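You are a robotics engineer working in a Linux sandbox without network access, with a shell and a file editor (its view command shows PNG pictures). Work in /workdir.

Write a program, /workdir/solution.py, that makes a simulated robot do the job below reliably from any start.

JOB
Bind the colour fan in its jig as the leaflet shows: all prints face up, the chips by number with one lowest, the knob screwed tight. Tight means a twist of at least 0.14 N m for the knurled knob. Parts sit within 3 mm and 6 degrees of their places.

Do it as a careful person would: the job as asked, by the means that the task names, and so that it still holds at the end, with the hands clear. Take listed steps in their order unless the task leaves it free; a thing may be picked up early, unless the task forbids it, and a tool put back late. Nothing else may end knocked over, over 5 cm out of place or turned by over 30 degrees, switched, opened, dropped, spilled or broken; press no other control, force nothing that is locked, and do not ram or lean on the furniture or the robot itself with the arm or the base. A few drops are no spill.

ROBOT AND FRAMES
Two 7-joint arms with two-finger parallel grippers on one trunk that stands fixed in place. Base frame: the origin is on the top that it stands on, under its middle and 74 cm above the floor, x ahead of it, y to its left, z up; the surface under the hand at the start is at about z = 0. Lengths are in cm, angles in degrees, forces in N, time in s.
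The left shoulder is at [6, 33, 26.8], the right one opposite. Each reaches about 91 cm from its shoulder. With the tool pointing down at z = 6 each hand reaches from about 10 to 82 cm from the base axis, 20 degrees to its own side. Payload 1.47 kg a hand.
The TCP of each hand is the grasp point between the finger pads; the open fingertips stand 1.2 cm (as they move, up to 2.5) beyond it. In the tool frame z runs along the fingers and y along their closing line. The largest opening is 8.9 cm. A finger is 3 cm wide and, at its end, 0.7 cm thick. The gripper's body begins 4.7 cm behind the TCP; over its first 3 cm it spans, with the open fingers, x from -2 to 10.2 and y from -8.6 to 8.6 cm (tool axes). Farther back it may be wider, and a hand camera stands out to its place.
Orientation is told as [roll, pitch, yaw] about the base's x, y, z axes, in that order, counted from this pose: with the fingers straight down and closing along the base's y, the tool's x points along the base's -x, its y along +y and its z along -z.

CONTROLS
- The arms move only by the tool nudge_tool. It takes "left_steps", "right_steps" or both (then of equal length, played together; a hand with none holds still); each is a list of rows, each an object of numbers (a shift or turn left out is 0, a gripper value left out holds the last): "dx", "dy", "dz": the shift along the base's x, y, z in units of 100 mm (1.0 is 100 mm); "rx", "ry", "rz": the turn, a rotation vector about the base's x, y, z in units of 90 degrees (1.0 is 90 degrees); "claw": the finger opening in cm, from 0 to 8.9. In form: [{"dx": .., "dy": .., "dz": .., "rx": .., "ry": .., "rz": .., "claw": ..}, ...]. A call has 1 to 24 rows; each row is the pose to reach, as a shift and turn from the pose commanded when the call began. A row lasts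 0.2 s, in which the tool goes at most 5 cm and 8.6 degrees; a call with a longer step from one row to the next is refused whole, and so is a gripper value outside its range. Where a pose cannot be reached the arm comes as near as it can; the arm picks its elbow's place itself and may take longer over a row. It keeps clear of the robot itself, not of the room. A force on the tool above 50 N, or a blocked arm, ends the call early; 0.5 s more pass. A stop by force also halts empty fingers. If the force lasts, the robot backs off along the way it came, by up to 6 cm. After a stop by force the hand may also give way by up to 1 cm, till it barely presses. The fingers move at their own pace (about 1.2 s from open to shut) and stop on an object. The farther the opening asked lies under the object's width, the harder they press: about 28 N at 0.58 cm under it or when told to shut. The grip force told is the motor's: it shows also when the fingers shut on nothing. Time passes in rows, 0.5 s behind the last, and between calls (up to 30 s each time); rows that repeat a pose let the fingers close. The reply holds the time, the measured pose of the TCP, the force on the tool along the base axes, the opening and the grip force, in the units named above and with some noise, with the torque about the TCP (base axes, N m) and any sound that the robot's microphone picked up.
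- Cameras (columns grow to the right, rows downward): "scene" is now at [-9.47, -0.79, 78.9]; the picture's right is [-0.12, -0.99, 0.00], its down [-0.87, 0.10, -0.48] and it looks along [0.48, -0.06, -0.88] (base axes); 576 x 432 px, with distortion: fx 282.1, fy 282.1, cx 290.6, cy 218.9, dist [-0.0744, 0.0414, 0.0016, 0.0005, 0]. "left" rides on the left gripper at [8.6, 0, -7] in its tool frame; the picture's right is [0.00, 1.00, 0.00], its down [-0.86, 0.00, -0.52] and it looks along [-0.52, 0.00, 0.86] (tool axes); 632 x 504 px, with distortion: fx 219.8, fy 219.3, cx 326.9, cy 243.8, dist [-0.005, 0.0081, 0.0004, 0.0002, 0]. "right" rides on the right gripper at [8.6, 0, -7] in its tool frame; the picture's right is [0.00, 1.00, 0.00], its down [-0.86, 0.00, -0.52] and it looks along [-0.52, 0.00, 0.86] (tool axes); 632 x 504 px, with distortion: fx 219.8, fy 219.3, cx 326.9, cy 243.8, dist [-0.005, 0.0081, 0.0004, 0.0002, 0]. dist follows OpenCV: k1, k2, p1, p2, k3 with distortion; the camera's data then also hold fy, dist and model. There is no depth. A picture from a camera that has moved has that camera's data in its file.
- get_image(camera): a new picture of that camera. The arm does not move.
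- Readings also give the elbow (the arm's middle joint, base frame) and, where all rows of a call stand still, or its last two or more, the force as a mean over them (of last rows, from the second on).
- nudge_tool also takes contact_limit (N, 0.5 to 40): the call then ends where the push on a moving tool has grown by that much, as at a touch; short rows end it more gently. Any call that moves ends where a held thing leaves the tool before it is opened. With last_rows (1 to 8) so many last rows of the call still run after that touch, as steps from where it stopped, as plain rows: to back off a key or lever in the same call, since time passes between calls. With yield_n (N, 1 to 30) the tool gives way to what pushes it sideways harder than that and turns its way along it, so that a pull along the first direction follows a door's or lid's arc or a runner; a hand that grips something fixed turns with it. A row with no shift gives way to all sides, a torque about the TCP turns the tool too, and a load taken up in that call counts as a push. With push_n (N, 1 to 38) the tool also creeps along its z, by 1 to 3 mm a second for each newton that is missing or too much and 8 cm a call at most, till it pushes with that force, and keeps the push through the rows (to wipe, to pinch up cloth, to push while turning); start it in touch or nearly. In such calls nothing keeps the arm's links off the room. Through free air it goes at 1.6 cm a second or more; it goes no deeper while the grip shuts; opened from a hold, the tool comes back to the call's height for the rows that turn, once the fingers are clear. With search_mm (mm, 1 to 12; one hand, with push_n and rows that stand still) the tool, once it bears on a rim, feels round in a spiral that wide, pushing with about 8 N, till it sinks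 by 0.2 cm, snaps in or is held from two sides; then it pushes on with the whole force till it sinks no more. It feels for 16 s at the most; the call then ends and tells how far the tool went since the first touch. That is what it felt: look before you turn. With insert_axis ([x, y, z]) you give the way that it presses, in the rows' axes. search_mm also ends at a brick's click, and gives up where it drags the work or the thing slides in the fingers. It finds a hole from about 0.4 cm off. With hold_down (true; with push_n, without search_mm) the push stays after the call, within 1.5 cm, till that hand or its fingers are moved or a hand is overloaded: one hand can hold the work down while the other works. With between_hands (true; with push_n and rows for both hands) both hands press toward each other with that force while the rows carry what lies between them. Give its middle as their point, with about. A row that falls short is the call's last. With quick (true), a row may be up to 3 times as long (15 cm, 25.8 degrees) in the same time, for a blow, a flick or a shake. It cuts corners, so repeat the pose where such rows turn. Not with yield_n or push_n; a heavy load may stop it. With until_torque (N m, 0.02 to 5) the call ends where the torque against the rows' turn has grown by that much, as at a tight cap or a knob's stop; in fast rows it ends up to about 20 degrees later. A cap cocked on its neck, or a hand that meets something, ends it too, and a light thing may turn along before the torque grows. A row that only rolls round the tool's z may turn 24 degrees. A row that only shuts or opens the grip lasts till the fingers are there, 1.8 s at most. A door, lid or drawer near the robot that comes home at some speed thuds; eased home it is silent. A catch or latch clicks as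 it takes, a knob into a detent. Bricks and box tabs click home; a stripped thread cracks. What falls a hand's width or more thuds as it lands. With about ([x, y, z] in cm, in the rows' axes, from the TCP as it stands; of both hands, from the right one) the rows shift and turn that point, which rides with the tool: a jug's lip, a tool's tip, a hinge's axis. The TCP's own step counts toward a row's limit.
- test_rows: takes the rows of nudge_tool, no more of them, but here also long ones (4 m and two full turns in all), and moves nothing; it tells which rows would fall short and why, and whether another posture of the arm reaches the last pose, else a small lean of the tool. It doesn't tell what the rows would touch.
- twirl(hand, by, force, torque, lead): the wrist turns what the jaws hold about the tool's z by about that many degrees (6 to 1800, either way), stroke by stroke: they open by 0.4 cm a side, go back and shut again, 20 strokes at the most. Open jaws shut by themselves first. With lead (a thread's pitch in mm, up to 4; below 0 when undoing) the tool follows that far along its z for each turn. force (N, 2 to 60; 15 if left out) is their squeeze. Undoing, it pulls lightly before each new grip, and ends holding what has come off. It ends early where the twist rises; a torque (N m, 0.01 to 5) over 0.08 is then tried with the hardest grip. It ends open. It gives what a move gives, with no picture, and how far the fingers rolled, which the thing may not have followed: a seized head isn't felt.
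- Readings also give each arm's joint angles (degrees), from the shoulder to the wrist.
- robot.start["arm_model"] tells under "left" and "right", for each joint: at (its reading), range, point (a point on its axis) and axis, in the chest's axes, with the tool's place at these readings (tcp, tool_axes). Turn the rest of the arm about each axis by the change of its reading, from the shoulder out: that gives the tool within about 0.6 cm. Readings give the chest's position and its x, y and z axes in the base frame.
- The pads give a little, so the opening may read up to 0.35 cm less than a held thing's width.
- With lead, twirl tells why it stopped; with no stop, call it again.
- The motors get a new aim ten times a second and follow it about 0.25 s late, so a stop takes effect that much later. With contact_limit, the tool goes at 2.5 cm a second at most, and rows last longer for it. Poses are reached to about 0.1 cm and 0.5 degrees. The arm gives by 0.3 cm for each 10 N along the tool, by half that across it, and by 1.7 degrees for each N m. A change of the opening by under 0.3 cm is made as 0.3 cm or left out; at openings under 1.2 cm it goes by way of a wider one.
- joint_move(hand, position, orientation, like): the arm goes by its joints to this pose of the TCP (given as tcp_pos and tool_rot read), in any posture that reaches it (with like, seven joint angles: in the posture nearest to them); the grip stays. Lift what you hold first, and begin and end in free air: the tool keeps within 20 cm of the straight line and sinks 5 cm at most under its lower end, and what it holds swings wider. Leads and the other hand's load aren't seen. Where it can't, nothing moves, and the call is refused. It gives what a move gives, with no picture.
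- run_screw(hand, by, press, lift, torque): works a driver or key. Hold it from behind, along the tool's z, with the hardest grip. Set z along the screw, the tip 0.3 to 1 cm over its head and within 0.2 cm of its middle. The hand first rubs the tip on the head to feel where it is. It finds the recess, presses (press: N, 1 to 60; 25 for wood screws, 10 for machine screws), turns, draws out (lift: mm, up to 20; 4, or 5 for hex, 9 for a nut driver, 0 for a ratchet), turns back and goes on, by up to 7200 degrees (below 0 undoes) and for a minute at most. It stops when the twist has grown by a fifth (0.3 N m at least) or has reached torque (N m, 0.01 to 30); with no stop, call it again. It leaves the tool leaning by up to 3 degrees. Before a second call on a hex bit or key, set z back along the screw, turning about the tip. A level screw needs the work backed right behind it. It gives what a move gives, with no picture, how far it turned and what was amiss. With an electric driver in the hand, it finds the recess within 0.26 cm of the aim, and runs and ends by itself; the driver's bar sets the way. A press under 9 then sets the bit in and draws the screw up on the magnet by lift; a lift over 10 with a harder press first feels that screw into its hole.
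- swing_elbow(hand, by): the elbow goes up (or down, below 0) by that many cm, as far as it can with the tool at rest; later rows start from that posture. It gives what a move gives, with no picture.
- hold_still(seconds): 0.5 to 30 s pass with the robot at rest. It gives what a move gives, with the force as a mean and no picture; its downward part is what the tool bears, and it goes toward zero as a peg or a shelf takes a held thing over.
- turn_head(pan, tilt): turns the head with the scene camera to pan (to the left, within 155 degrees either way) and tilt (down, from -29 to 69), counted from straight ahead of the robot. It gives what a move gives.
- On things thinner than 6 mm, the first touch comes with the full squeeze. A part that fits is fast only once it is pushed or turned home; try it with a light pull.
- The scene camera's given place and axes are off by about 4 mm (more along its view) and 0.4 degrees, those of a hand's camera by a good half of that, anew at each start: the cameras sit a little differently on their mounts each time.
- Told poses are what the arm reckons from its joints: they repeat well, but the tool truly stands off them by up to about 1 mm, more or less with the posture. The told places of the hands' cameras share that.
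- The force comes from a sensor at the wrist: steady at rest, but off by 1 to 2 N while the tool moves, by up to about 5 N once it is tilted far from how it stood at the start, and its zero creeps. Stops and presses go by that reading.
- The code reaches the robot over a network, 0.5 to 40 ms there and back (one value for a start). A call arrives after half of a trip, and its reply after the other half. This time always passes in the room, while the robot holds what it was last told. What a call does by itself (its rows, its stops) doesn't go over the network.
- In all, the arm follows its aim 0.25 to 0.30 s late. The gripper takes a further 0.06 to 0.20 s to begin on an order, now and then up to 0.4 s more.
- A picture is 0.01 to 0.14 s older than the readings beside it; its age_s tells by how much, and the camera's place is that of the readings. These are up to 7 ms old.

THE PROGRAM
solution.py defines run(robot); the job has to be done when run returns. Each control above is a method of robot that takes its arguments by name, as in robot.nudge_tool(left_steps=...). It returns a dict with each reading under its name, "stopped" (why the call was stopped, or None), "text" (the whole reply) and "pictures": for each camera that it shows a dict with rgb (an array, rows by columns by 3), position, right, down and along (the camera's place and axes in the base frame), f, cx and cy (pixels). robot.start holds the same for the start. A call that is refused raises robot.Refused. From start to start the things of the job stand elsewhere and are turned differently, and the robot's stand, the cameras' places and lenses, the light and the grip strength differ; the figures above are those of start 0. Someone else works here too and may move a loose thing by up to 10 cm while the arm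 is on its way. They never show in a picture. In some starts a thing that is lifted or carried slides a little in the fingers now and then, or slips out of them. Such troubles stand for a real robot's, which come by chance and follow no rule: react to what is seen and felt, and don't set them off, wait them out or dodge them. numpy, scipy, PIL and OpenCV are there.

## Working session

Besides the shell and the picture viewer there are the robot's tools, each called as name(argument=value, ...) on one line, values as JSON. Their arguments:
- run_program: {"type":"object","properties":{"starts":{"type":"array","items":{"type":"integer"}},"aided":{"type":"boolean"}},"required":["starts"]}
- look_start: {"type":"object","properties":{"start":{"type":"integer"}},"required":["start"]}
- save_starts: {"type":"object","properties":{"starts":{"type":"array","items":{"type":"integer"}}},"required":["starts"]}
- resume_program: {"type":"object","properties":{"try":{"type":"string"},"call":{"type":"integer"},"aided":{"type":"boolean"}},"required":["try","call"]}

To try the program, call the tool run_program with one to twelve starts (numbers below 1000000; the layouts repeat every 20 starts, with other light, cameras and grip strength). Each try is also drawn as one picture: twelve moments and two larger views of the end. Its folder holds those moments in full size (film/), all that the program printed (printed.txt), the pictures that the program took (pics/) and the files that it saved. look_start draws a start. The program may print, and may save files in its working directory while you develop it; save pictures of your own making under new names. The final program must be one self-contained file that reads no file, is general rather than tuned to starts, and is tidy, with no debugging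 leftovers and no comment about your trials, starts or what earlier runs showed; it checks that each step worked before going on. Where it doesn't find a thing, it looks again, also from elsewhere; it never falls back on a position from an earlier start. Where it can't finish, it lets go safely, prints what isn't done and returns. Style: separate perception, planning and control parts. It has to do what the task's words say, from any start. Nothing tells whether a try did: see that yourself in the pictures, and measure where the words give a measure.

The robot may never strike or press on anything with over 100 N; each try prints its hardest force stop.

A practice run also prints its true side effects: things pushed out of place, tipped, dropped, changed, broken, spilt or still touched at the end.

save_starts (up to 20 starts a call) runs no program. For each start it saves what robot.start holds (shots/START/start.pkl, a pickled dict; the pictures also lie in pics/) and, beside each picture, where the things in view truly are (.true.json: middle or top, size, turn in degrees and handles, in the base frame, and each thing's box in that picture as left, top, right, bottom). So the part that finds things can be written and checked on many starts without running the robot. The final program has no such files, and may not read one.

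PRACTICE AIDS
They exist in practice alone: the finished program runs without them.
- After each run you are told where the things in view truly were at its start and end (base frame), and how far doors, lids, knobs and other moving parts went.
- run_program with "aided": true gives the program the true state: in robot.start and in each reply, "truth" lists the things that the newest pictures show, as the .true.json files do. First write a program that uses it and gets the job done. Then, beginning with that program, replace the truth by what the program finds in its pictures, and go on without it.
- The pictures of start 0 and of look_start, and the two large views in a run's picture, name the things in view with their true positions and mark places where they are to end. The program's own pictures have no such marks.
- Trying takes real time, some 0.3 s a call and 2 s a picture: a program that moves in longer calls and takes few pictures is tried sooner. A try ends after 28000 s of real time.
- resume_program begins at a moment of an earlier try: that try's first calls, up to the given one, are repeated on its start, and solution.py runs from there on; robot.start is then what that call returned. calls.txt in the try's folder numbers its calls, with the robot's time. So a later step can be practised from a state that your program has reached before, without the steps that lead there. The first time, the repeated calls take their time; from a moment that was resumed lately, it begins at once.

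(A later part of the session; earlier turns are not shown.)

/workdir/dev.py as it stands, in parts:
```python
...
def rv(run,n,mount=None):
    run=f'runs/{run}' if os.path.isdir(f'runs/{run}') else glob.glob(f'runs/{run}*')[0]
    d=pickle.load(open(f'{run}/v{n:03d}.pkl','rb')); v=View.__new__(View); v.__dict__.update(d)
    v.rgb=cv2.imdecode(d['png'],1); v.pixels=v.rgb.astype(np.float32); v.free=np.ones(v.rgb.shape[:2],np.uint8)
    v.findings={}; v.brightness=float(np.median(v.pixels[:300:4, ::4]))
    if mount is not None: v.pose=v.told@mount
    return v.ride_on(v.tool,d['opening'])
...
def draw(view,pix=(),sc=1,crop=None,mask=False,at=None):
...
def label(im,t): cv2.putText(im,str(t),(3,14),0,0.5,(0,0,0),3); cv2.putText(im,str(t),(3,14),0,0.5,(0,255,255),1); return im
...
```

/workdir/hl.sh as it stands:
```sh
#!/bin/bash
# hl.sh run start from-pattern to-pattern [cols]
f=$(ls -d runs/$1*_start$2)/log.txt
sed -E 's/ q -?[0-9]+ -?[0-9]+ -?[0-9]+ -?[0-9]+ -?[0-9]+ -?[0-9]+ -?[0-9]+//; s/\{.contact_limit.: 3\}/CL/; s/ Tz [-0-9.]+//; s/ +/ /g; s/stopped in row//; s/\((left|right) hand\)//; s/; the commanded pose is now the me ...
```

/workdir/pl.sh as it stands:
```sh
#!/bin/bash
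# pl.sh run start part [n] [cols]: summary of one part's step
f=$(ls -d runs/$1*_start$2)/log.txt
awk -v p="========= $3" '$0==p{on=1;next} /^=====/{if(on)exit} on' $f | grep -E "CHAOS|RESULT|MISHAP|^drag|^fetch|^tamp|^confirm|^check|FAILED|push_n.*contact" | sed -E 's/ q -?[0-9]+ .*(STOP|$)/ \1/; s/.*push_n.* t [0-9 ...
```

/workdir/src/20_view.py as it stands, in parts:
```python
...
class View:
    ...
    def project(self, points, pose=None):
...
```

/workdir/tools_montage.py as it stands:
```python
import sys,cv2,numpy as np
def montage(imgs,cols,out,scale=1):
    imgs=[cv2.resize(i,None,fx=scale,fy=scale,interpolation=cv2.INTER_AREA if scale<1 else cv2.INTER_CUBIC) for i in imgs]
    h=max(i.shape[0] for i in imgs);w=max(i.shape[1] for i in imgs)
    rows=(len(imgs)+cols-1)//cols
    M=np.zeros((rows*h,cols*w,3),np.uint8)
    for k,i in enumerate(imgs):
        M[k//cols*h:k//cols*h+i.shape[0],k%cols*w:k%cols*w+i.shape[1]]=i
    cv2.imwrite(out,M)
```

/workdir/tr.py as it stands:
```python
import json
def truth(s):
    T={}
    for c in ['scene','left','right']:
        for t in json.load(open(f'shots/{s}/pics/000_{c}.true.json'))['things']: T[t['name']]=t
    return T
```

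```bash
cd /workdir && cat src/30_parts.py
```

```text
# =============================================================================
# Perception: the jig and the parts
# =============================================================================

def blueness(colours):
    """Low for wood, brass and yellow; about one for white and steel."""
    return (colours[..., 2] + 2.0) / (colours[..., 0] + 2.0)


def coolness(colours):
    """A shade that sets steel and grey paint off from wood, however they gleam."""
    return 250 * np.clip(blueness(colours), 0.55, 1.1)


def wood_around(view, pose, radius):
    """Near one where a circle round a pose lies mostly on wood."""
    colours = view.colours(apply(pose, ring(radius)))
    red, green, blue = colours.T
    wooden = (red > green) & (green > blue) & (blueness(colours) > 0.25) & (blueness(colours) < 0.93)
    return ramp(wooden.sum() / max(len(wooden), 8), 0.4, 0.7)


def ring(radius, z=0.0, count=16):
    return Outline.arc(0, 0, z, radius, 0, count).points


def ramp(value, low, high):
    return float(np.clip((value - low) / (high - low), 0, 1))


def correlation(a, b):
    a, b = a - a.mean(), b - b.mean()
    return float((a * b).sum() / max(np.linalg.norm(a) * np.linalg.norm(b), 1e-6))


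def best_of(fits):
    return max(fits, key=lambda fit: fit[1], default=(None, 0.0))


def snapped(height, rests, reach):
    """The height of a known surface if one is close, else the height as measured."""
    rest = min(rests, key=lambda rest: abs(rest - height))
    return rest if abs(rest - height) < reach else height


class Jig:
    """Pose: on the table under the middle of the plate, x toward the guides."""

    name = "jig"
    outline = (Outline.rectangle(-7.5, 7.5, -5.5, 5.5, PLATE_TOP, 1.0, (30, 22))
               + Outline.line((3.6, -2.65), (4.85, -2.65), GUIDE_TOP, 5.0, 4)
               + Outline.line((4.85, 2.65), (3.6, 2.65), GUIDE_TOP, 5.0, 4))
    bed = (Outline.line((-3.0, -1.21), (5.2, -1.21), BED_TOP, 1.0, 14)
           + Outline.line((5.2, 1.21), (-3.0, 1.21), BED_TOP, 1.0, 14)
           + Outline.line((-5.2, -1.32), (-3.4, -1.32), BED_TOP, 1.0, 6)
           + Outline.line((-3.4, 1.32), (-5.2, 1.32), BED_TOP, 1.0, 6))
    empty = (outline + bed + Outline.line((5.22, -1.1), (5.22, 1.1), BED_TOP, 1.0, 6)
             + Outline.line((-5.52, 1.2), (-5.52, -1.2), BED_TOP, 1.0, 6))
    mouth = bed + Outline.line((-3.37, 0.8), (-3.37, -0.8), BED_TOP, 0.5, 10)
    pattern = Pattern(17.5, 13.5, 0.4, WOOD, [(patch(-7.5, 7.5, -5.5, 5.5), PLATE_BLUE)], coolness)

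    def guides_shown(self, view, pose):
        """Whether yellow stands where the guides should."""
        for side in (-1, 1):
            colours = view.colours(apply(pose, box((3.7, 4.2, 4.7), side * np.array([1.8, 2.3, 2.8]), (4, 5, 6))))
            if ((blueness(colours) < 0.62) & (colours[:, 1] > 0.75 * colours[:, 0])).sum() < 4:
                return False
        return True

    def fit(self, views, pose, doubt=0.3, tries=6):
        return fit_pose(views, self.outline, pose, (doubt, doubt, 0, 0, 0, 5 * doubt), tries=tries, enough=0.8)

    def calibrate(self, views, pose):
        """From views of the empty jig: the correction of the camera's pose, the jig's pose and the quality."""
        def predict(values, view):
            return self.empty.seen(view, pose @ level(*values[6:8], 0, values[8]), view.told @ offset(values[:6]))
        values = None
        for count in range(1, len(views) + 1):
            values, quality = fit_edges(views[:count], predict, (0.2,) * 3 + (0.3,) * 3 + (0.4, 0.4, 1.0),
                                        (9, 6, 4, 3, 2), values)
        return offset(values[:6]), pose @ level(*values[6:8], 0, values[8]), quality

    def aim(self, view, pose):
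        """The pose by the mouth of the pocket, in a picture that also shows the post over it."""
        return fit_pose([view], self.mouth, pose, (0.08, 0.08, 0, 0, 0, 0.2), (2.5, 2, 2))[0]

    def find(self, view):
        found = []
        for guess in self.pattern.search(view, PLATE_TOP, range(0, 180, 4), 4):
            for turn in (0, 180):
                pose, quality = self.fit([view], raised(guess, 0) @ level(0, 0, 0, turn))
                if self.guides_shown(view, pose):
                    found.append((pose, quality))
        return found


class Part:
    """A part that is found by its outline and told by its colour.

    A kind of part gives `bare`, points that show its own colour, and `beside`, groups of points just
    off its sides. `falls` lists how a dropped one may lie: its roll, and the scatter of its shifts and turns.
    `base` is the height of its pose over its underside. From a quality of `likely` on, a fit is worth
    following up; from `sure` on it is acted on; from `clear` on, one picture shows that the part is seated.
    """

    sure, likely, clear = 0.65, 0.45, 0.55

    def strangeness(self, tones):
        """How far tones are from the part's own, with or without gleam, light and shade allowed for."""
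        own = np.array(self.colour, float)
        gaps = tones[..., None, :] - tone([own, own - min(35, 0.3 * np.ptp(own))])
        light = gaps.mean(-1)
        hue = np.linalg.norm(gaps - light[..., None], axis=-1)
        return (hue + 0.4 * np.maximum(np.abs(light + 0.15) - 0.45, 0)).min(-1)

    def contrast(self, view, places, turns):
        """For many poses: how well a patch of the part's shape and colour stands out there."""
        pixels = view.project(places[:, None] + np.vstack([self.bare, *self.beside]) @ turns.transpose(0, 2, 1))
        tones, count = view.sample(pixels, view.tones), len(self.bare)
        own = tones[:, :count].mean(1)
        alike = np.where(view.shows(pixels), 1 / (1 + np.sum((tones - own[:, None]) ** 2, -1) / 0.05), 0.6)
        sides = 1.05 - alike[:, count:].reshape(len(own), len(self.beside), -1).mean(-1)
        return alike[:, :count].mean(1) * sides.prod(1) ** 0.6 / (1 + (self.strangeness(own) / 0.25) ** 2)

    def contrast_at(self, view, pose):
        return self.contrast(view, pose[None, :3, 3], pose[None, :3, :3])[0]

    def sightings(self, views, pose, roll, scatter):
        """Rough poses around an expected one at which the part stands out in all pictures."""
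        def poses(values):
            angles = values[:, 3:] + (roll, 0, heading(pose))
            return np.r_[pose[:2, 3], 2.2] + values[:, :3], Rotation.from_euler("xyz", angles, degrees=True).as_matrix()
        best = evolve(lambda values: sum(self.contrast(view, *poses(values)) for view in views), scatter, 6)
        return list(map(frame, *poses(np.array(best))))

    def survey(self, views, pose):
        """The pose by pictures from several sides, however the part lies near where it was expected."""
        fits = [self.settle(views, pose)]
        if fits[0][1] < 0.72:
            found = [guess for rest in self.rests for guess, quality in self.find(views[-1], rest)
                     if quality > self.likely]
            for roll, scatter in self.falls:
                found += self.sightings(views, pose, roll, scatter)
            fits += [self.settle(views, guess) for guess in found]
        return best_of(fits)

    def bedded(self, views, pose, rests):
        """A nearly level pose made level, on the surface close beneath it."""
        if tilt(pose) > 10 or np.ptp(apply(pose, self.hull[self.hull[:, 2] < 0.01 - self.base])[:, 2]) > 0.45:
            return pose
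        height = snapped(pose[2, 3] - self.base, rests, self.snap_within) + self.base
        return self.refit(views, level(*pose[:2, 3], height, heading(pose)))[0]


class Strip(Part):
    """A chip or a cover. Pose: in the middle of the printed face, x away from the hole."""

    CELL = 0.15
    rests = RAIL_TOP, RACK_TOP, TABLE_TOP
    sure, likely, clear = 0.6, 0.4, 0.7
    look_height, snap_within = 13.0, 0.16
    falls = [(0, (3.5, 3.5, 2.0, 40, 14, 45))]
    body = (Outline.line((-4.1, -1.8), (5.1, -1.8), 0, 0.24, 16) + Outline.line((5.1, 1.8), (-4.1, 1.8), 0, 0.24, 16)
            + Outline.line((5.5, -1.4), (5.5, 1.4), 0, 0.24, 8) + Outline.line((-5.5, 0.6), (-5.5, -0.6), 0, 0.24, 3)
            + Outline.arc(-4.1, 0.4, 0, 1.4, 0.24, 6, 90, 180) + Outline.arc(-4.1, -0.4, 0, 1.4, 0.24, 6, 180, 270)
            + Outline.arc(5.1, -1.4, 0, 0.4, 0.24, 2, 270, 360) + Outline.arc(5.1, 1.4, 0, 0.4, 0.24, 2, 0, 90)
            + Outline.arc(STRIP_HOLE_X, 0, 0, HOLE_WIDTH / 2, 0.24, 12, 360, 0))
    inside = np.vstack([box((-4.2, -3, -1.5, 0, 1.5), (-1.3, 1.3), (0,)), box((-5, -2, 0.8), (0,), (0,))])
    beside = [*(box((-3.8, -2, -0.2, 1.6), (y,), (0,)) for y in (-2.35, 2.35)), box((-6.1, 6.1), (-0.6, 0.6), (0,))]

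    def __init__(self, name, thickness, colour, layers=(), outline=body, ink=None, ink_corner=None):
        """`ink` is the print in cells, from `ink_corner` toward -x (rows) and -y (columns)."""
        def face(x, y):
            return patch(-4.1, 5.5, -1.8, 1.8)(x, y) | (np.hypot(x + 4.1, np.maximum(abs(y) - 0.4, 0)) < 1.4)
        self.name, self.base, self.ink, self.ink_corner = name, thickness, ink, ink_corner
        self.colour = np.array(colour, float)
        self.outline = outline.grown(EDGE_BLOOM)
        self.hull = box((-5.5, 5.5), (-1.8, 1.8), (-thickness, 0))
        self.bare = np.array([point for point in self.inside if not any(shape(*point[:2]) for shape, _ in layers)])
        self.pattern = Pattern(12.4, 5.0, 0.3, WOOD,
                               [(face, colour), (disc(HOLE_WIDTH, STRIP_HOLE_X), (60, 48, 36)), *layers])
        self.back = self if ink is None else Strip(name, thickness, colour)
        self.rivals = []

    @classmethod
    def in_order(cls):
        """Back cover, chips 1 to 12 and title cover."""
        rows = [row.split() for row in NUMBERS.split("\n") if row]
        label, stripe = (2.1, 5.1, -1.5, 1.5), (-2.65, 4.95, 0.55, 1.45)
        chips = []
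        for k, colour in enumerate(CHIP_COLOURS):
            cells = [[".+#".index(cell) / 2 for cell in row[k % 6]] for row in rows[k // 6 * 12:k // 6 * 12 + 12]]
            half = 0.45 if k < 9 else 0.75
            layers = [(patch(*label), PAPER), (patch(3.15, 4.9, -half, half), (105, 105, 105))]
            outline = cls.body if min(colour) > 200 else cls.body + Outline.rectangle(*label, 0, 0, (8, 8))
            chips.append(cls(f"chip {k + 1}", CHIP_THICKNESS, colour, layers, outline,
                             np.pad(cells, ((1, 0), (2, 2))), (5.025, 1.125)))
        for chip in chips:
            chip.rivals = chips
        title = cls("title cover", COVER_THICKNESS, CREAM, [(patch(*stripe), STRIPE_GREEN)],
                    cls.body + Outline.rectangle(*stripe, 0, 0, (10, 3)),
                    np.pad(np.ones((50, 6)), ((3, 2), (1, 4))), (5.3, 1.53))
        return [cls("back cover", COVER_THICKNESS, INK), *chips, title]

    def overturned(self, pose):
        """The pose of the other face."""
        return pose @ frame((0, 0, -self.base), spin(x=180))

    def likeness(self, view, pose, play=0):
        """How well the face agrees with this strip's print, from 0 to 1."""
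        if self.ink is None:
            return self.plainness(view, pose)
        xs, ys = (first - self.CELL * np.arange(-play, count + play)
                  for first, count in zip(self.ink_corner, self.ink.shape))
        face, seen = view.flatten(pose, xs, ys)
        if seen.mean() < 0.7:
            return 0.0
        corner, along, across = view.project(apply(pose, [(4, 0, 0), (4 + self.CELL, 0, 0), (4, self.CELL, 0)]))
        blur = [0.8 / max(np.linalg.norm(step - corner), 0.2) for step in (across, along)]
        ink = cv2.GaussianBlur(self.ink, (0, 0), sigmaX=blur[0], sigmaY=blur[1], borderType=cv2.BORDER_REPLICATE)
        windows = [np.s_[i:i + ink.shape[0], j:j + ink.shape[1]] for i, j in np.ndindex(2 * play + 1, 2 * play + 1)]
        lightness = face[..., 0] if self.rivals else 2 * face[..., 0] - 1.7 * face[..., 1]
        return max(0.0, *(correlation(ink[seen[w]], -lightness[w][seen[w]]) for w in windows))

    def plainness(self, view, pose):
        """Near one for a face of the strip's colour without print."""
        face, seen = view.flatten(pose, np.arange(-3.0, 5.1, 0.15), np.arange(-1.3, 1.31, 0.15))
        if seen.mean() < 0.6:
            return 0.0
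        tones = tone(face * WOOD[1] / view.brightness)
        printed = (tones - cv2.GaussianBlur(tones, (0, 0), 4))[seen].std()
        return ramp(printed, 0.13, 0.07) * ramp(np.percentile(self.strangeness(tones[seen]), 20), 0.4, 0.18)

    def colour_gap(self, view, pose):
        """How far a chip's colour, taken against its white label, is from this chip's; gleam and shade allowed for."""
        body = view.colours(apply(pose, self.bare))
        label = view.colours(apply(pose, box((3.4, 4.0, 4.6), (-1.2, 1.2), (0,))))
        if len(body) < 4 or len(label) < 2:
            return 0.0
        dullest = np.median(body[np.argsort(body.min(-1))[:4]], 0) / (np.median(label, 0) + 1)
        own = self.colour / PAPER
        return min(np.linalg.norm(own + gleam * (1 - own) - dullest / light) + 0.2 * gleam + 0.08 * abs(np.log(light))
                   for gleam, light in product((0, 0.15, 0.3, 0.45), np.geomspace(0.4, 1.8, 14)))

    def fit(self, views, pose, spread, tries=1):
        """The quality is low if the last picture does not show the strip's print."""
        def judge(fitted):
            return ramp(self.likeness(views[-1], fitted), 0.2, 0.85)
        return fit_pose(views, self.outline, pose, spread, tries=tries, judge=judge)

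    def identify(self, views, pose, spread, tries=1):
        """A fit that tries a plain face both ways round, and tells a chip from the others."""
        turns = (0, 180) if self.ink is None else (0,)
        pose, quality = best_of(self.fit(views, pose @ level(0, 0, 0, turn), spread, tries) for turn in turns)
        if self.rivals:
            scores = {chip: chip.likeness(views[-1], pose, 1) - 0.5 * chip.colour_gap(views[-1], pose)
                      for chip in self.rivals}
            quality *= ramp(scores[self] - max(scores.values()), -0.06, -0.01)
        return pose, quality

    def find(self, view, rest):
        return [self.identify([view], guess, (0.2, 0.15, 0, 0, 0, 2), 3)
                for guess in self.pattern.search(view, rest + self.base, range(0, 360, 5), 4)]

    def settle(self, views, pose):
        """Fits either face. A plain one has to stand out, as little else tells it from other things."""
        if sum(view.facing(pose) for view in views) < 0:
            pose = self.overturned(pose)
        views = sorted((view for view in views if view.facing(pose) > 0.2), key=lambda view: view.facing(pose))
        if not views:
            return pose, 0.0
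        spread = 0.3, 0.2, 0.25, 6, 3, 3
        fits = [self.identify(views, pose, spread, 6)] if self.ink is not None else []
        if best_of(fits)[1] < self.sure:
            plain, quality = self.back.identify(views, pose, spread, 6)
            quality *= ramp(max(self.contrast_at(view, plain) for view in views), 0.2, 0.5)
            if self.ink is None:
                return plain, quality
            fits += [(self.overturned(plain), quality ** 1.5), self.identify(views, plain, spread, 3)]
        return best_of(fits)

    def bedded(self, views, pose, rests):
        if pose[2, 2] < 0:
            return self.overturned(self.back.bedded(views, self.overturned(pose), rests))
        return super().bedded(views, pose, rests)

    def refit(self, views, pose):
        if pose[2, 2] < 0:
            other, quality = self.back.refit(views, self.overturned(pose))
            return self.overturned(other), quality
        return self.identify(views, pose, (0.2, 0.25, 0, 0, 0, 2), 10)

    def in_hand(self, view, pose):
        fitted = self.fit([view], pose, (0.1, 0.04, 0.05, 0.5, 1, 0.4), 3)
        if fitted[1] < 0.8:
            return best_of([fitted, self.fit([view], pose, (0.6, 0.05, 0.3, 1, 6, 0.5), 24)])
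        return fitted

    def seated(self, views, pose):
        return self.identify(views, pose, (0.08, 0.05, 0.08, 0.5, 1, 0.5), 4)


class SmallPart(Part):
    """A part whose outline alone might be taken for something else."""

    snap_within = 0.3

    def judged(self, views, pose, spread, tries):
        pose, quality = self.fit(views, pose, spread, tries)
        return pose, quality * max(self.likeness(view, pose) for view in views)

    def settle(self, views, pose):
        return self.judged(views, pose, (0.15, 0.15, 0.25, 4, 4, 6), 6)

    def refit(self, views, pose):
        spread = np.where(np.abs(pose[2, :3]) < 0.7, 0.15, 0)
        return self.judged(views, pose, (*spread, *np.where(spread, 0, 4)), 4)

    def seated(self, views, pose):
        return self.judged(views, pose, (0.08, 0.08, 0.05, 1, 1, 2), 3)


class Washer(SmallPart):
    """Pose: in the middle of the upper face."""

    name, colour, base = "washer", PAPER, WASHER_THICKNESS
    rests = WASHER_REST, RACK_TOP, TABLE_TOP
    look_height = 8.0
    falls = [(0, (3.5, 3.5, 2.0, 20, 20, 1))]
    outline = (Outline.arc(0, 0, 0, WASHER_WIDTH / 2, WASHER_THICKNESS, 24)
               + Outline.arc(0, 0, 0, HOLE_WIDTH / 2, WASHER_THICKNESS, 12, 360, 0))
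    hull = np.vstack([ring(WASHER_WIDTH / 2, z) for z in (-WASHER_THICKNESS, 0)])
    bare, beside = ring(0.78, count=8), [*np.split(ring(1.5, -0.2, 12), 3), ring(0.1, count=4)]
    pattern = Pattern(3.4, 3.4, 0.15, WOOD, [(disc(WASHER_WIDTH), PAPER), (disc(HOLE_WIDTH), WOOD)])

    def likeness(self, view, pose):
        """How clearly a white ring stands out from what is around it."""
        face, around = (view.colours(apply(pose, ring(radius))) for radius in (0.82, 1.5))
        if min(len(face), len(around)) < 8:
            return 0.0
        brighter = np.percentile(face.min(-1), 20) / np.percentile(around.min(-1), 65)
        return ramp(brighter, 1.0, 1.3) * ramp(np.median(face.min(-1) / face.max(-1)), 0.5, 0.7)

    def fit(self, views, pose, spread, tries=1):
        return fit_pose(views, self.outline, pose, np.r_[spread[:5], 0], (4, 3, 2, 2), tries)

    def find(self, view, rest):
        fits = [self.judged([view], guess, (0.2, 0.2, 0, 0, 0, 0), 1)
                for guess in self.pattern.search(view, rest + WASHER_THICKNESS, [0], 6)]
        return [(pose, quality * wood_around(view, pose, 1.5)) for pose, quality in fits]

    def in_hand(self, view, pose):
        return self.fit([view], pose, (0.15, 0.03, 0.05, 0.5, 1, 2), 4)


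class Post(SmallPart):
    """Pose: under the middle of the head, z along the shank."""

    name, colour, base = "post", STEEL, 0.0
    rests = RACK_TOP, TABLE_TOP
    sure, look_height = 0.58, 11.0
    falls = [(0, (3.5, 3.5, 1.0, 5, 5, 1)), (93, (4.0, 4.0, 1.0, 10, 1, 120))]
    outline = (Outline.rectangle(-0.8, 0.8, -0.8, 0.8, POST_HEAD_HEIGHT, POST_HEAD_HEIGHT, (7, 7)).with_feet()
               + Outline.flanks(1.2, 4.2, POST_WIDTH / 2, 5) + Outline.flanks(4.65, 5.2, 0.28, 3)
               + Outline.arc(0, 0, POST_LENGTH, 0.2, 0, 6))
    hull = np.vstack([box((-0.8, 0.8), (-0.8, 0.8), (0, POST_HEAD_HEIGHT)), ring(0.25, POST_LENGTH, 4)])
    bare = np.vstack([box((0,), (0,), np.linspace(1.2, 5.1, 7)), box((-0.55, 0.55), (0,), (0.2,))])
    beside = [*(box((x,), (0,), (2, 3, 4, 5)) for x in (-0.8, 0.8)),
              np.array([(0, 0, 6.3), (0, 0, -1.2), (-1.4, 0, 0.2), (1.4, 0, 0.2)])]
    pattern = Pattern(3.2, 3.2, 0.15, WOOD, [(patch(-0.8, 0.8, -0.8, 0.8), STEEL)], coolness)

    def contrast(self, view, places, turns):
        """The shank's sides are where the camera sees them."""
        axes = turns[..., 2]
        across = unit(np.cross(axes, places - view.eye))
        return super().contrast(view, places, np.stack([across, np.cross(axes, across), axes], -1))

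    def likeness(self, view, pose):
        return ramp(self.contrast_at(view, pose), 0.03, 0.08)

    def steel_on_wood(self, view, pose):
        """How clearly steel shows at the head and at the tip, with wood around the head."""
        head = view.colours(apply(pose, box((-0.6, 0.6), (-0.6, 0.6), (POST_HEAD_HEIGHT,))))
        tip = view.colours(apply(pose, np.outer(np.linspace(4.6, 5.4, 5), UP)))
        around = view.colours(apply(pose, ring(1.7)))
        if len(head) < 2 or len(tip) < 3 or len(around) < 6:
            return 0.0
        ground = np.percentile(blueness(around), 60)
        return (ramp(np.median(blueness(head)) / ground, 1.0, 1.2) * ramp(np.median(blueness(tip)) / ground, 1.0, 1.2)
                * wood_around(view, pose, 1.7))

    def fit(self, views, pose, spread, tries=1):
        return fit_pose(views, self.outline, pose, spread, (4, 3, 2, 2), tries, enough=0.8)

    def settle(self, views, pose):
        """The head may be turned any way about the shank."""
        pose = best_of(self.fit(views, pose @ level(0, 0, 0, turn), (0.2, 0.2, 0.3, 4, 4, 8), 3)
                       for turn in (0, 22, 45, 67))[0]
        return self.judged(views, pose, (0.15, 0.15, 0.25, 3, 3, 8), 8)

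    def find(self, view, rest):
        fits = [self.fit([view], raised(guess, rest), (0.15, 0.15, 0, 0, 0, 8), 3)
                for guess in self.pattern.search(view, rest + POST_HEAD_HEIGHT, range(0, 90, 15), 12)]
        return [(pose, quality * self.steel_on_wood(view, pose)) for pose, quality in fits]

    def in_hand(self, view, pose):
        """The two edges of the head's wall lie close together, so the search keeps near each guess."""
        return fit_pose([view], self.outline, pose, (0.12, 0.03, 0.03, 0.5, 1.5, 2), (2, 2, 1.5), 8, enough=0.85,
                        judge=lambda fitted: 1 - 0.6 * distance(fitted, pose))
```

```bash
cd /workdir && grep -n "brass" -A22 src/20_view.py | head -50; python3 - <<'E'
from dev import *
ims=[]
for n,at in ((213,None),(214,None),(215,None),(216,None),(220,None),(224,None)):
    v=rv('031_start0',n); c=v.project(np.array([29.04,-9.96,1.68]))
    ims.append(label(draw(v,[b[::1] for b in v.brass],3,(70,60),at=c),n))
cv2.imwrite('a.png',np.vstack([np.hstack(ims[:3]),np.hstack(ims[3:])]))
E
```

```text
42:    def brass(self):
43:        """The contours of what has the colour of brass."""
44-        red, green, blue = np.moveaxis(cv2.GaussianBlur(self.pixels, (0, 0), 0.8) + 1, -1, 0)
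45-        free = self.free > 0
46-        cast = 0.78 / min(np.median((blue / green)[free]), 0.9)
47-        # Colour bleeds from bright spots into the dark beside them.
48-        bleed = np.maximum(0.2 * cv2.dilate(green, np.ones((7, 7))), 0.14 * self.brightness)
49-        yellowness = (green - cast * blue) / (green + bleed)
50-        mask = (yellowness > 0.31) & (green > 0.45 * red) & free
51-        mask = cv2.morphologyEx(mask.astype(np.uint8), cv2.MORPH_OPEN, np.ones((3, 3)))
52-        gleam = (green > 0.92 * red) & (red > 235) & (yellowness > 0.03)
53-        mask[gleam & (cv2.dilate(mask, np.ones((9, 9))) > 0)] = 1
54-        mask = cv2.morphologyEx(mask, cv2.MORPH_CLOSE, np.ones((3, 3)))
55-        mask = cv2.morphologyEx(mask, cv2.MORPH_OPEN, cv2.getStructuringElement(cv2.MORPH_ELLIPSE, (5, 5)))
56-        contours = cv2.findContours(mask, cv2.RETR_EXTERNAL, cv2.CHAIN_APPROX_NONE)[0]
57-        return [contour[:, 0].astype(float) for contour in contours if cv2.contourArea(contour) > 25]
58-
59-    def project(self, points, pose=None):
60-        pose = self.pose if pose is None else pose
61-        local = (np.asarray(points, float) - pose[:3, 3]) @ pose[:3, :3]
62-        depth = np.maximum(local[..., 2], 0.2)
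63-        x, y = np.clip(local[..., 0] / depth, -3, 3), np.clip(local[..., 1] / depth, -3, 3)
64-        k1, k2, p1, p2, k3 = self.lens
65-        r2 = np.minimum(x * x + y * y, 4.0)
```

View /workdir/a.png

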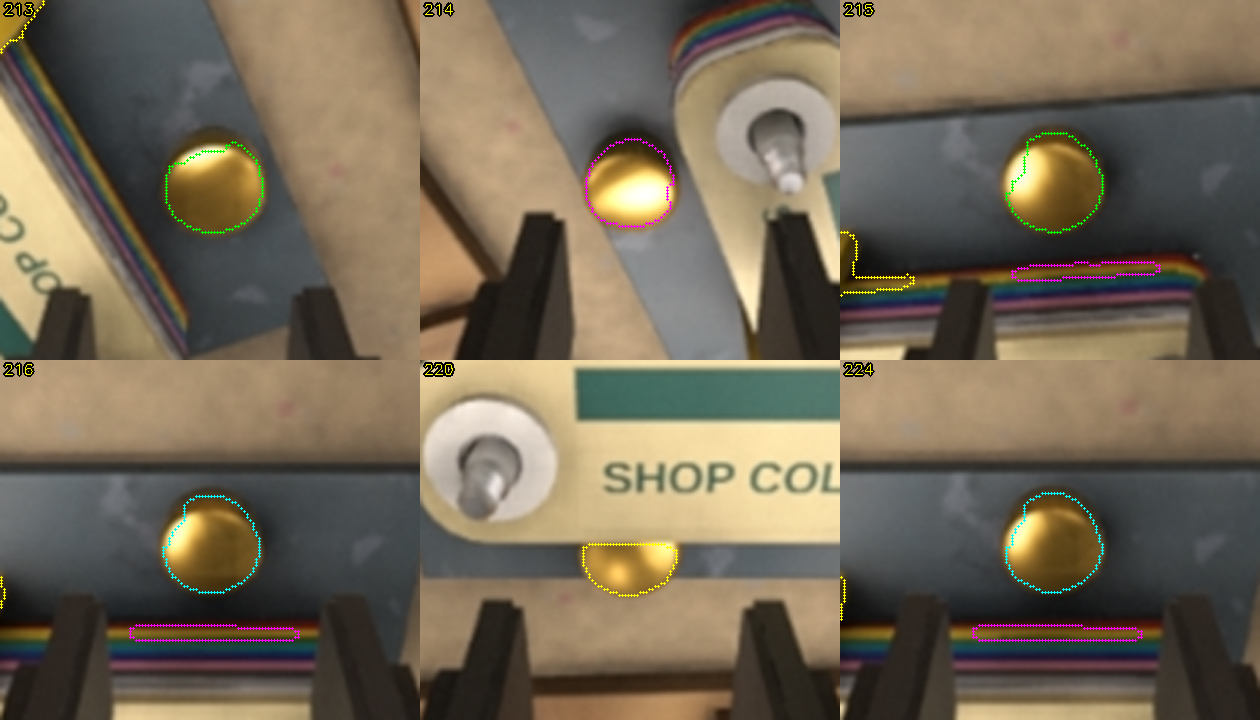

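```bash
cd /workdir && echo "--- 4"; ./pl.sh 031 4 "back cover" 14 150; ./pl.sh 031 4 "chip 1" 12 150; echo "--- 11"; ./pl.sh 031 11 "back cover" 30 150; ./pl.sh 031 11 "chip 6" 60 150;  ./pl.sh 031 11 "washer" 8 150
```

```text
--- 4
fetch left take (37.06 27.44 4.15 | 180 0 0) leave (31.14 -6.12 4.75 | 180 0 0.2)
confirm (36.57 27.31 2.30 | 0 0 0.3) 0.92
CHAOS drop (-0.23 0.03 7.55 | 0 -0.1 -0.1)
MISHAP THREAD
RESULT (2.00 4.63 1.57 | -41.9 -0.3 -0.8) 0.43
RESULT (1.97 4.35 1.20 | -33.7 -0.7 -0.5) 0.39
RESULT (10.57 24.52 3.95 | -66.5 -9.5 4.6) 0
RESULT (2.73 4.24 1.08 | -21.9 5.9 -1.6) 0.39
RESULT (1.95 4.23 1.14 | -20.2 3.8 -1.1) 0.38
RESULT (1.48 1.02 3.77 | 98.6 0.8 0.4) 0.56
RESULT (6.43 0.56 0.95 | -48.6 3.3 90.1) 0.44
RESULT (6.21 0.04 1.21 | -32.3 -1.5 88.8) 0.41
FAILED the is not to be found
fetch right take (30.06 -25.30 4.15 | 180 0 0) leave (31.17 -6.07 4.75 | 180 0 0.1)
confirm (29.52 -25.32 2.24 | 0 0 0.1) 1.0
CHAOS drop (-0.19 0.02 6.95 | -0.1 -0.1 -0.1)
MISHAP THREAD
RESULT (-0.33 -0.05 4.53 | 21.9 20.3 -1.3) 0.83
tamp right (26.67 -6.08 4.74 | 180 0 0.1)
RESULT (-0.20 -0.05 2.70 | 21.3 0.9 -1.0) 0.83
tamp right (26.67 -6.08 4.74 | 180 0 0.1)
RESULT (-0.18 -0.07 2.70 | 22.1 0.9 -1.1) 0.83
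tamp right (26.67 -6.08 4.74 | -180 0 -179.9)
RESULT (-0.17 -0.06 2.69 | 21.3 1.1 -1.0) 0.83
tamp right (26.67 -6.08 4.74 | 180 0 0.1)
--- 11
fetch left take (39.51 37.04 4.15 | 180 0 2.6) leave (31.00 4.13 4.75 | 180 0 0.3)
confirm (39.02 36.97 2.30 | 0 0 2.6) 0.93
MISHAP it slipped out of the fingers
RESULT (2.16 4.92 1.30 | 0 0 27.0) 0.73
RESULT (2.07 4.99 1.30 | 0 0 27.1) 0.83
fetch left take (35.99 10.78 3.15 | 180 0 27.4) leave (43.23 7.80 2.50 | 180 0 90.3)
confirm (32.71 9.05 1.30 | 0 0 27.6) 0.9
MISHAP the fingers did not get hold of it
RESULT (2.03 5.09 1.30 | 0 0 27.1) 0.85
fetch left take (35.95 10.89 3.15 | 180 0 27.5) leave (43.23 7.80 2.50 | 180 0 90.3)
confirm (32.66 9.16 1.30 | 0 0 27.7) 0.83
MISHAP the fingers did not get hold of it
RESULT (2.07 5.04 1.30 | 0 0 26.1) 0.83
fetch left take (36.01 10.78 3.15 | 180 0 26.4) leave (43.23 7.80 2.50 | 180 0 90.3)
confirm (32.67 9.13 1.30 | 0 0 26.7) 0.89
MISHAP the fingers did not get hold of it
RESULT (2.02 5.14 1.30 | 0 0 26.4) 0.83
drag left (32.61 9.55 3.80 | 180 0 116.7) [[-0.0, 0], [9.98, 0.06], [0.01, -1.64]]
   end 37.61 9.57 3.72  F -1.7 0.4 3.2
   end 42.63 9.62 3.19  F -1.1 0.3 3.1
   end 42.76 8.1 3.22  F 0.7 2.5 4.0
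RESULT (9.71 4.89 1.00 | 1.1 8.4 12.0) 0.84
fetch left take (41.19 9.20 2.76 | -178.9 8.4 12.4) leave (31.00 4.13 4.75 | 180 0 0.3)
confirm (40.33 9.10 1.02 | 1.1 8.4 12.4) 0.99
CHAOS drop (-0.31 0.02 6.40 | -0.1 0.3 -0.3)
MISHAP THREAD
RESULT (-0.23 -0.10 2.30 | 0 0 0.1) 0.6
fetch right take (29.83 -29.36 4.15 | 180 0 2.1) leave (31.14 4.04 6.01 | 180 0 0.1)
confirm (29.30 -29.29 2.24 | 0 0 2.0) 0.99
MISHAP it slipped out of the fingers
RESULT (-1.49 -22.19 2.24 | 0 0 -6.1) 0.96
fetch right take (29.88 -18.12 4.15 | 180 0 -5.8) leave (31.14 4.04 6.01 | 180 0 0.1)
confirm (29.37 -18.06 2.24 | 0 0 -5.9) 1.0
MISHAP the fingers did not get hold of it
RESULT (-1.49 -21.99 2.24 | 0 0 -2.7) 0.95
fetch right take (28.68 -17.84 4.15 | 180 0 -2.4) leave (29.94 4.04 6.01 | 180 0 0.1)
confirm (29.38 -17.88 2.24 | 0 0 -2.3) 0.98
MISHAP the fingers did not get hold of it
RESULT (-1.53 -21.61 2.24 | 0 0 0.9) 0.94
fetch right take (29.34 -17.49 4.15 | 180 0 1.2) leave (43.25 4.20 2.50 | 180 0 90.3)
confirm (29.32 -17.49 2.24 | 0 0 1.1) 0.97
MISHAP the fingers did not get hold of it
RESULT (-1.49 -20.84 2.24 | 0 0 0.9) 0.88
drag right (29.38 -16.72 4.74 | 180 0 91.2) [[-0.02, 3.0]]
   end 29.39 -13.6 4.67  F -0.7 0.2 3.2
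RESULT (-1.27 -18.64 2.24 | 0 0 -0.3) 0.97
fetch right take (30.09 -14.52 4.15 | 180 0 0) leave (31.14 4.04 6.01 | 180 0 0.1)
confirm (29.57 -14.54 2.24 | 0 0 0.1) 1.0
MISHAP the fingers did not get hold of it
RESULT (-1.23 -18.39 2.24 | 0 0 -1.1) 0.96
fetch right take (28.92 -14.26 4.15 | 180 0 -0.8) leave (29.94 4.04 6.01 | 180 0 0.1)
confirm (29.60 -14.28 2.24 | 0 0 -0.8) 0.96
MISHAP the fingers did not get hold of it
RESULT (-1.21 -18.15 2.24 | 0 0 -1.1) 0.92
fetch right take (29.64 -14.03 4.15 | 180 0 -0.8) leave (43.25 4.20 2.50 | 180 0 90.3)
confirm (29.61 -14.02 2.24 | 0 0 -0.9) 0.93
MISHAP the fingers did not get hold of it
RESULT (-1.22 -18.01 2.24 | 0 0 0.8) 0.98
drag right (29.63 -13.89 4.74 | 180 0 91.1) [[-0.02, 3.0]]
   end 29.66 -10.82 4.69  F 0.2 -0.6 3.4
RESULT (-1.06 -15.82 2.24 | 0 0 0.7) 0.99
fetch right take (30.28 -11.69 4.15 | 180 0 1.0) leave (31.14 4.04 6.01 | 180 0 0.1)
confirm (29.76 -11.71 2.24 | 0 0 1.2) 0.95
MISHAP the fingers did not get hold of it
RESULT (-1.04 -15.83 2.24 | 0 0 1.3) 0.99
fetch right take (29.10 -11.73 4.15 | 180 0 1.6) leave (29.94 4.04 6.01 | 180 0 0.1)
confirm (29.79 -11.74 2.24 | 0 0 1.8) 0.96
MISHAP the fingers did not get hold of it
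RESULT (-1.02 -16.14 2.24 | 0 0 1.4) 0.98
fetch right take (29.82 -12.01 4.15 | 180 0 1.7) leave (43.25 4.20 2.50 | 180 0 90.3)
confirm (29.81 -12.02 2.24 | 0 0 1.8) 0.93
MISHAP the fingers did not get hold of it
RESULT (-1.02 -16.13 2.24 | 0 0 1.5) 1.0
drag right (29.83 -12.00 4.74 | 180 0 91.8) [[-0.02, 3.0]]
   end 29.79 -9.01 4.69  F 0.4 -0.7 3.4
RESULT (-0.86 -14.14 2.24 | 0 0 1.3) 0.98
fetch right take (30.47 -10.00 4.15 | 180 0 1.6) leave (31.14 4.04 6.01 | 180 0 0.1)
confirm (29.95 -10.02 2.24 | 0 0 1.7) 0.98
check (0.04 0.00 0.08 | 0 -0.1 -0.1) 0.89
RESULT (9.38 -28.14 2.30 | 0 0 -0.3) 1.0
fetch right take (40.29 -23.96 4.30 | 180 0 0) leave (26.64 4.04 7.76 | 180 0 0.1)
confirm (40.24 -23.97 2.30 | 0 0 0) 1.0
CHAOS drop (-0.69 -7.35 8.20 | 0 -0.1 -0.1)
MISHAP CHAOS
RESULT (-0.68 -10.08 1.82 | -55.9 30.3 6.5) 0.63
RESULT (21.65 -25.89 2.31 | -53.0 -14.7 -3.1) 0.41
RESULT (22.82 -26.67 1.88 | 58.6 18.4 1.6) 0.28
```

```bash
cd /workdir && f=runs/031_start11/log.txt; awk '$0=="========= chip 6"{on=1;next} /^=====/{if(on)exit} on' $f | sed -E 's/ q -?[0-9]+ -?[0-9]+ -?[0-9]+ -?[0-9]+ -?[0-9]+ -?[0-9]+ -?[0-9]+//; s/ +/ /g' | grep -B4 -E "MISHAP" | grep -v "^--" | cut -c1-170 | head -36;  awk '$0=="========= back cover"{on=1;next} /^=====/{if(on)exit} on' $f | sed -E 's/ q -?[0-9]+ -?[0-9]+ -?[0-9]+ -?[0-9]+ -?[0-9]+ -?[0-9]+ -?[0-9]+//; s/ +/ /g' | grep -B4 -E "MISHAP the fin" | grep -v "^--" | cut -c1-170 | head -10; grep -n "^confirm chip 6" -B1 $f | grep look
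```

```text
 #510 r nudge t 870.9 29.79 -29.27 5.81 | 0.3 -0.3 -178.0 F -0.4 0.6 0.1 Tz 0.02 gap 5.12 0.1 
 #511 r nudge {'contact_limit': 3} t 873.6 29.83 -29.28 4.1 | -0.1 0.2 -178.0 F -0.8 0.3 -0.1 Tz 0.04 gap 5.12 0.0 
 #512 r nudge t 874.9 29.83 -29.28 4.1 | -0.1 0.2 -178.0 F -0.7 0.3 0.0 Tz 0.03 gap 3.6 18.9 
 #513 r nudge t 876.8 30.45 -13.37 9.9 | 0.2 0.3 -179.2 F -0.3 0.6 0.4 Tz 0.03 gap 3.2 0.0 STOP stopped in row 7 (right hand): the held thing left the tool; the commanded
MISHAP chip 6 it slipped out of the fingers
 #526 r nudge t 896.5 29.85 -18.14 5.78 | 0.1 0.0 173.9 F -0.8 0.8 -0.2 Tz 0.03 gap 5.08 0.1 
 #527 r nudge {'contact_limit': 3} t 898.8 29.9 -18.11 4.58 | 0.1 0.0 174.4 F -0.9 0.3 0.9 Tz 0.03 gap 5.08 0.1 STOP stopped in row 9 (right hand): TOUCH 
 #528 r nudge t 900.4 29.98 -18.09 4.77 | -0.2 0.2 174.4 F -0.6 -0.6 4.9 Tz 0.01 gap 3.2 0.8 
 #529 r nudge t 902.1 29.97 -18.1 4.78 | -0.1 0.3 174.4 F -0.2 0.2 0.0 Tz 0.02 gap 4.8 0.2 
MISHAP chip 6 the fingers did not get hold of it
 #541 r nudge t 916.4 28.68 -17.89 5.8 | 0.4 0.0 178.0 F -0.7 0.5 0.4 Tz 0.03 gap 5.08 0.0 
 #542 r nudge {'contact_limit': 3} t 918.7 28.71 -17.83 4.57 | -0.1 0.0 177.5 F -0.5 0.6 1.1 Tz 0.02 gap 5.08 0.1 STOP stopped in row 9 (right hand): TOUCH 
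 #543 r nudge t 920.0 28.79 -17.81 4.78 | 0.1 0.1 177.4 F -0.4 -0.8 5.0 Tz 0.02 gap 3.12 1.0 
 #544 r nudge t 921.8 28.79 -17.82 4.8 | 0.0 0.0 177.5 F -0.4 0.5 0.3 Tz 0.02 gap 4.8 0.0 
MISHAP chip 6 the fingers did not get hold of it
 #556 r nudge t 939.1 29.31 -17.53 5.75 | 0.0 -0.1 -178.9 F -0.3 0.8 0.0 Tz 0.02 gap 5.08 0.1 
 #557 r nudge {'contact_limit': 3} t 941.4 29.37 -17.47 4.57 | 0.0 0.0 -178.9 F -0.3 0.6 0.9 Tz 0.03 gap 5.12 0.1 STOP stopped in row 9 (right hand): TOUCH 
 #558 r nudge t 942.7 29.47 -17.47 4.76 | 0.1 0.1 -178.9 F -0.3 -0.8 5.2 Tz 0.03 gap 3.12 1.1 
 #559 r nudge t 944.5 29.46 -17.48 4.78 | 0.1 0.0 -178.9 F -0.6 0.6 0.3 Tz 0.02 gap 4.8 0.2 
MISHAP chip 6 the fingers did not get hold of it
 #585 r nudge t 979.8 30.08 -14.59 5.79 | 0.2 0.0 179.9 F -0.3 0.7 -0.2 Tz 0.02 gap 5.08 0.1 
 #586 r nudge {'contact_limit': 3} t 982.2 30.15 -14.45 4.51 | 0.1 0.0 179.9 F -0.5 0.9 0.3 Tz 0.03 gap 5.08 0.1 STOP stopped in row 10 (right hand): TOUCH 
 #587 r nudge t 984.5 30.23 -14.42 4.68 | -0.2 0.2 179.9 F -0.1 0.9 5.2 Tz 0.03 gap 3.16 0.0 
 #588 r nudge t 986.3 30.23 -14.43 4.71 | -0.1 0.1 179.9 F -0.4 0.7 0.1 Tz 0.02 gap 4.76 0.0 
MISHAP chip 6 the fingers did not get hold of it
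 #600 r nudge t 999.7 28.93 -14.34 5.69 | -0.2 -0.2 179.2 F -0.2 0.7 -0.2 Tz 0.02 gap 5.08 0.0 
 #601 r nudge {'contact_limit': 3} t 1002.0 28.99 -14.19 4.51 | -0.3 -0.2 179.2 F -0.4 0.3 0.7 Tz 0.03 gap 5.08 0.2 STOP stopped in row 9 (right hand): TOUCH 
 #602 r nudge t 1003.4 29.08 -14.13 4.71 | -0.4 0.0 179.1 F -0.1 0.5 4.2 Tz 0.01 gap 3.2 1.0 
 #603 r nudge t 1005.1 29.07 -14.15 4.73 | -0.3 -0.2 179.1 F -0.1 0.5 -0.4 Tz 0.01 gap 4.76 0.0 
MISHAP chip 6 the fingers did not get hold of it
 #615 r nudge t 1018.6 29.64 -13.96 5.72 | -0.1 0.1 179.1 F -0.6 0.9 0.3 Tz 0.02 gap 5.08 0.0 
 #616 r nudge {'contact_limit': 3} t 1020.9 29.65 -13.97 4.5 | -0.2 0.1 179.1 F -0.4 0.4 0.7 Tz 0.02 gap 5.08 0.2 STOP stopped in row 9 (right hand): TOUCH 
 #617 r nudge t 1022.5 29.73 -13.97 4.71 | -0.2 0.1 179.1 F -0.5 -0.3 4.9 Tz 0.03 gap 3.2 1.0 
 #618 r nudge t 1024.6 29.72 -13.98 4.71 | -0.2 0.1 179.2 F -0.4 0.8 -0.1 Tz 0.02 gap 4.8 0.1 
MISHAP chip 6 the fingers did not get hold of it
 #644 r nudge t 1059.7 30.28 -11.75 5.69 | 0.0 0.0 -179.0 F -0.4 0.6 -0.3 Tz 0.02 gap 5.08 0.0 
659-  #509 look right v118 
680-  #525 look right v122 
700-  #540 look right v126 
720-  #555 look right v130 
757-  #584 look right v137 
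777-  #599 look right v141 
797-  #614 look right v145 
834-  #643 look right v152 
854-  #658 look right v156 
874-  #673 look right v160 
911-  #702 look right v167 
```

```bash
cd /workdir && python3 - <<'E'
from dev import *
ims=[]
for n in (118,122,130,137,152,167):
    v=rv('031_start11',n)
    ims.append(label(v.rgb[40:380,110:540,::-1].copy(),n))
cv2.imwrite('a.png',np.vstack([np.hstack(ims[:3]),np.hstack(ims[3:])]))
E
```

```text
(no output)
```

View /workdir/a.png

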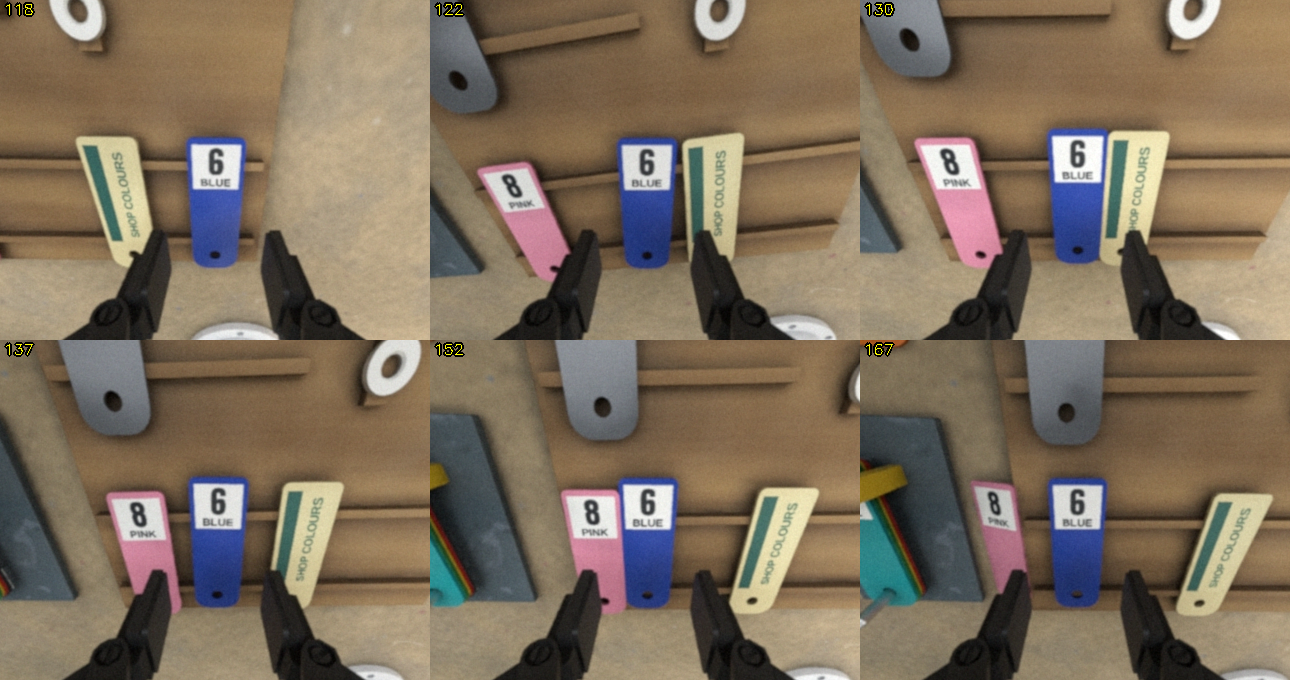

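```bash
cd /workdir && f=runs/031_start11/log.txt;  awk '$0=="========= back cover"{on=1;next} /^=====/{if(on)exit} on' $f | sed -E 's/ q -?[0-9]+ -?[0-9]+ -?[0-9]+ -?[0-9]+ -?[0-9]+ -?[0-9]+ -?[0-9]+//; s/ +/ /g' | grep -B7 -E "did not get" | grep -v "^--" | cut -c1-170 | head -8; grep "^confirm back" -B1 $f | grep look; ./hl.sh 031 4 "CHAOS drop back" "RESULT" | grep -E "look|nudge" | head; grep "^confirm chip 1 " -B1 runs/031_start4/log.txt | grep look; grep "^inspect chip 1 " -B1 runs/031_start4/log.txt | grep look | head -3;  grep "^inspect washer" -B1 runs/031_start11/log.txt | grep look | head -3
```

```text
fetch left (32.80 9.13 1.30 | 0.0 0.0 27.4) take (35.99 10.78 3.15 | 180.0 0.0 27.4) leave (43.23 7.80 2.50 | 180.0 0.0 90.3)
 #103 look left v028 
confirm back cover (32.80 9.13 1.30 | 0.0 0.0 27.4) -> (32.71 9.05 1.30 | 0.0 0.0 27.6) 0.9
 #104 l nudge t 143.4 35.93 10.79 5.3 | -0.1 0.1 -152.4 F 0.0 0.1 -0.3 Tz 0.01 gap 5.04 0.1 
 #105 l nudge {'contact_limit': 3} t 146.3 35.92 10.71 3.45 | -0.1 0.1 -152.4 F 0.2 0.3 0.2 Tz 0.0 gap 5.04 0.2 STOP stopped in row 12 (left hand): TOUCH 
 #106 l nudge t 152.0 36.04 10.59 3.67 | 0.1 0.1 -152.4 F 0.1 -0.3 4.5 Tz -0.01 gap 3.2 0.3 
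 #107 l nudge t 153.8 36.04 10.59 3.7 | 0.1 0.0 -152.4 F 0.2 -0.2 -0.5 Tz -0.01 gap 4.76 0.1 
MISHAP back cover the fingers did not get hold of it
  #79 look left v021 
  #103 look left v028 
  #118 look left v032 
  #133 look left v036 
  #167 look left v043 
 #86 l nudge t 104.8 31.07 -6.05 9.4 | -0.8 1.0 179.9 F 0.3 -0.2 0.0 gap 4.47 0.0 
 #87 l nudge t 106.1 31.07 -6.05 9.39 | -0.8 1.0 179.9 F 0.4 -0.3 0.1 gap 3.07 0.1 
 #88 l nudge t 107.5 31.07 -6.05 9.39 | -0.8 1.0 179.9 F 0.3 -0.3 0.1 gap 4.81 0.1 
 #89 l nudge t 108.7 30.99 -6.05 14.02 | -0.6 1.2 179.9 F 0.3 -0.3 0.1 gap 4.81 0.2 
 #92 look right v023 
 #94 look right v024 
 #96 look right v025 
  #189 look right v062 
  #206 look right v066 
  #219 look right v069 
  #232 look right v072 
  #1143 look right v293 
  #1167 look right v297 
  #1179 look right v300 
```

```bash
cd /workdir && python3 - <<'E'
from dev import *
ims=[]
for r,n in ((11,28),(4,23),(4,24),(4,25),(4,66),(4,69),(11,295),(11,296),(11,297)):
    v=rv(f'031_start{r}',n)
    ims.append(label(v.rgb[60:360,110:540,::-1].copy(),f'{r}:{n}'))
cv2.imwrite('a.png',np.vstack([np.hstack(ims[:3]),np.hstack(ims[3:6]),np.hstack(ims[6:])]))
E
```

```text
(no output)
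```

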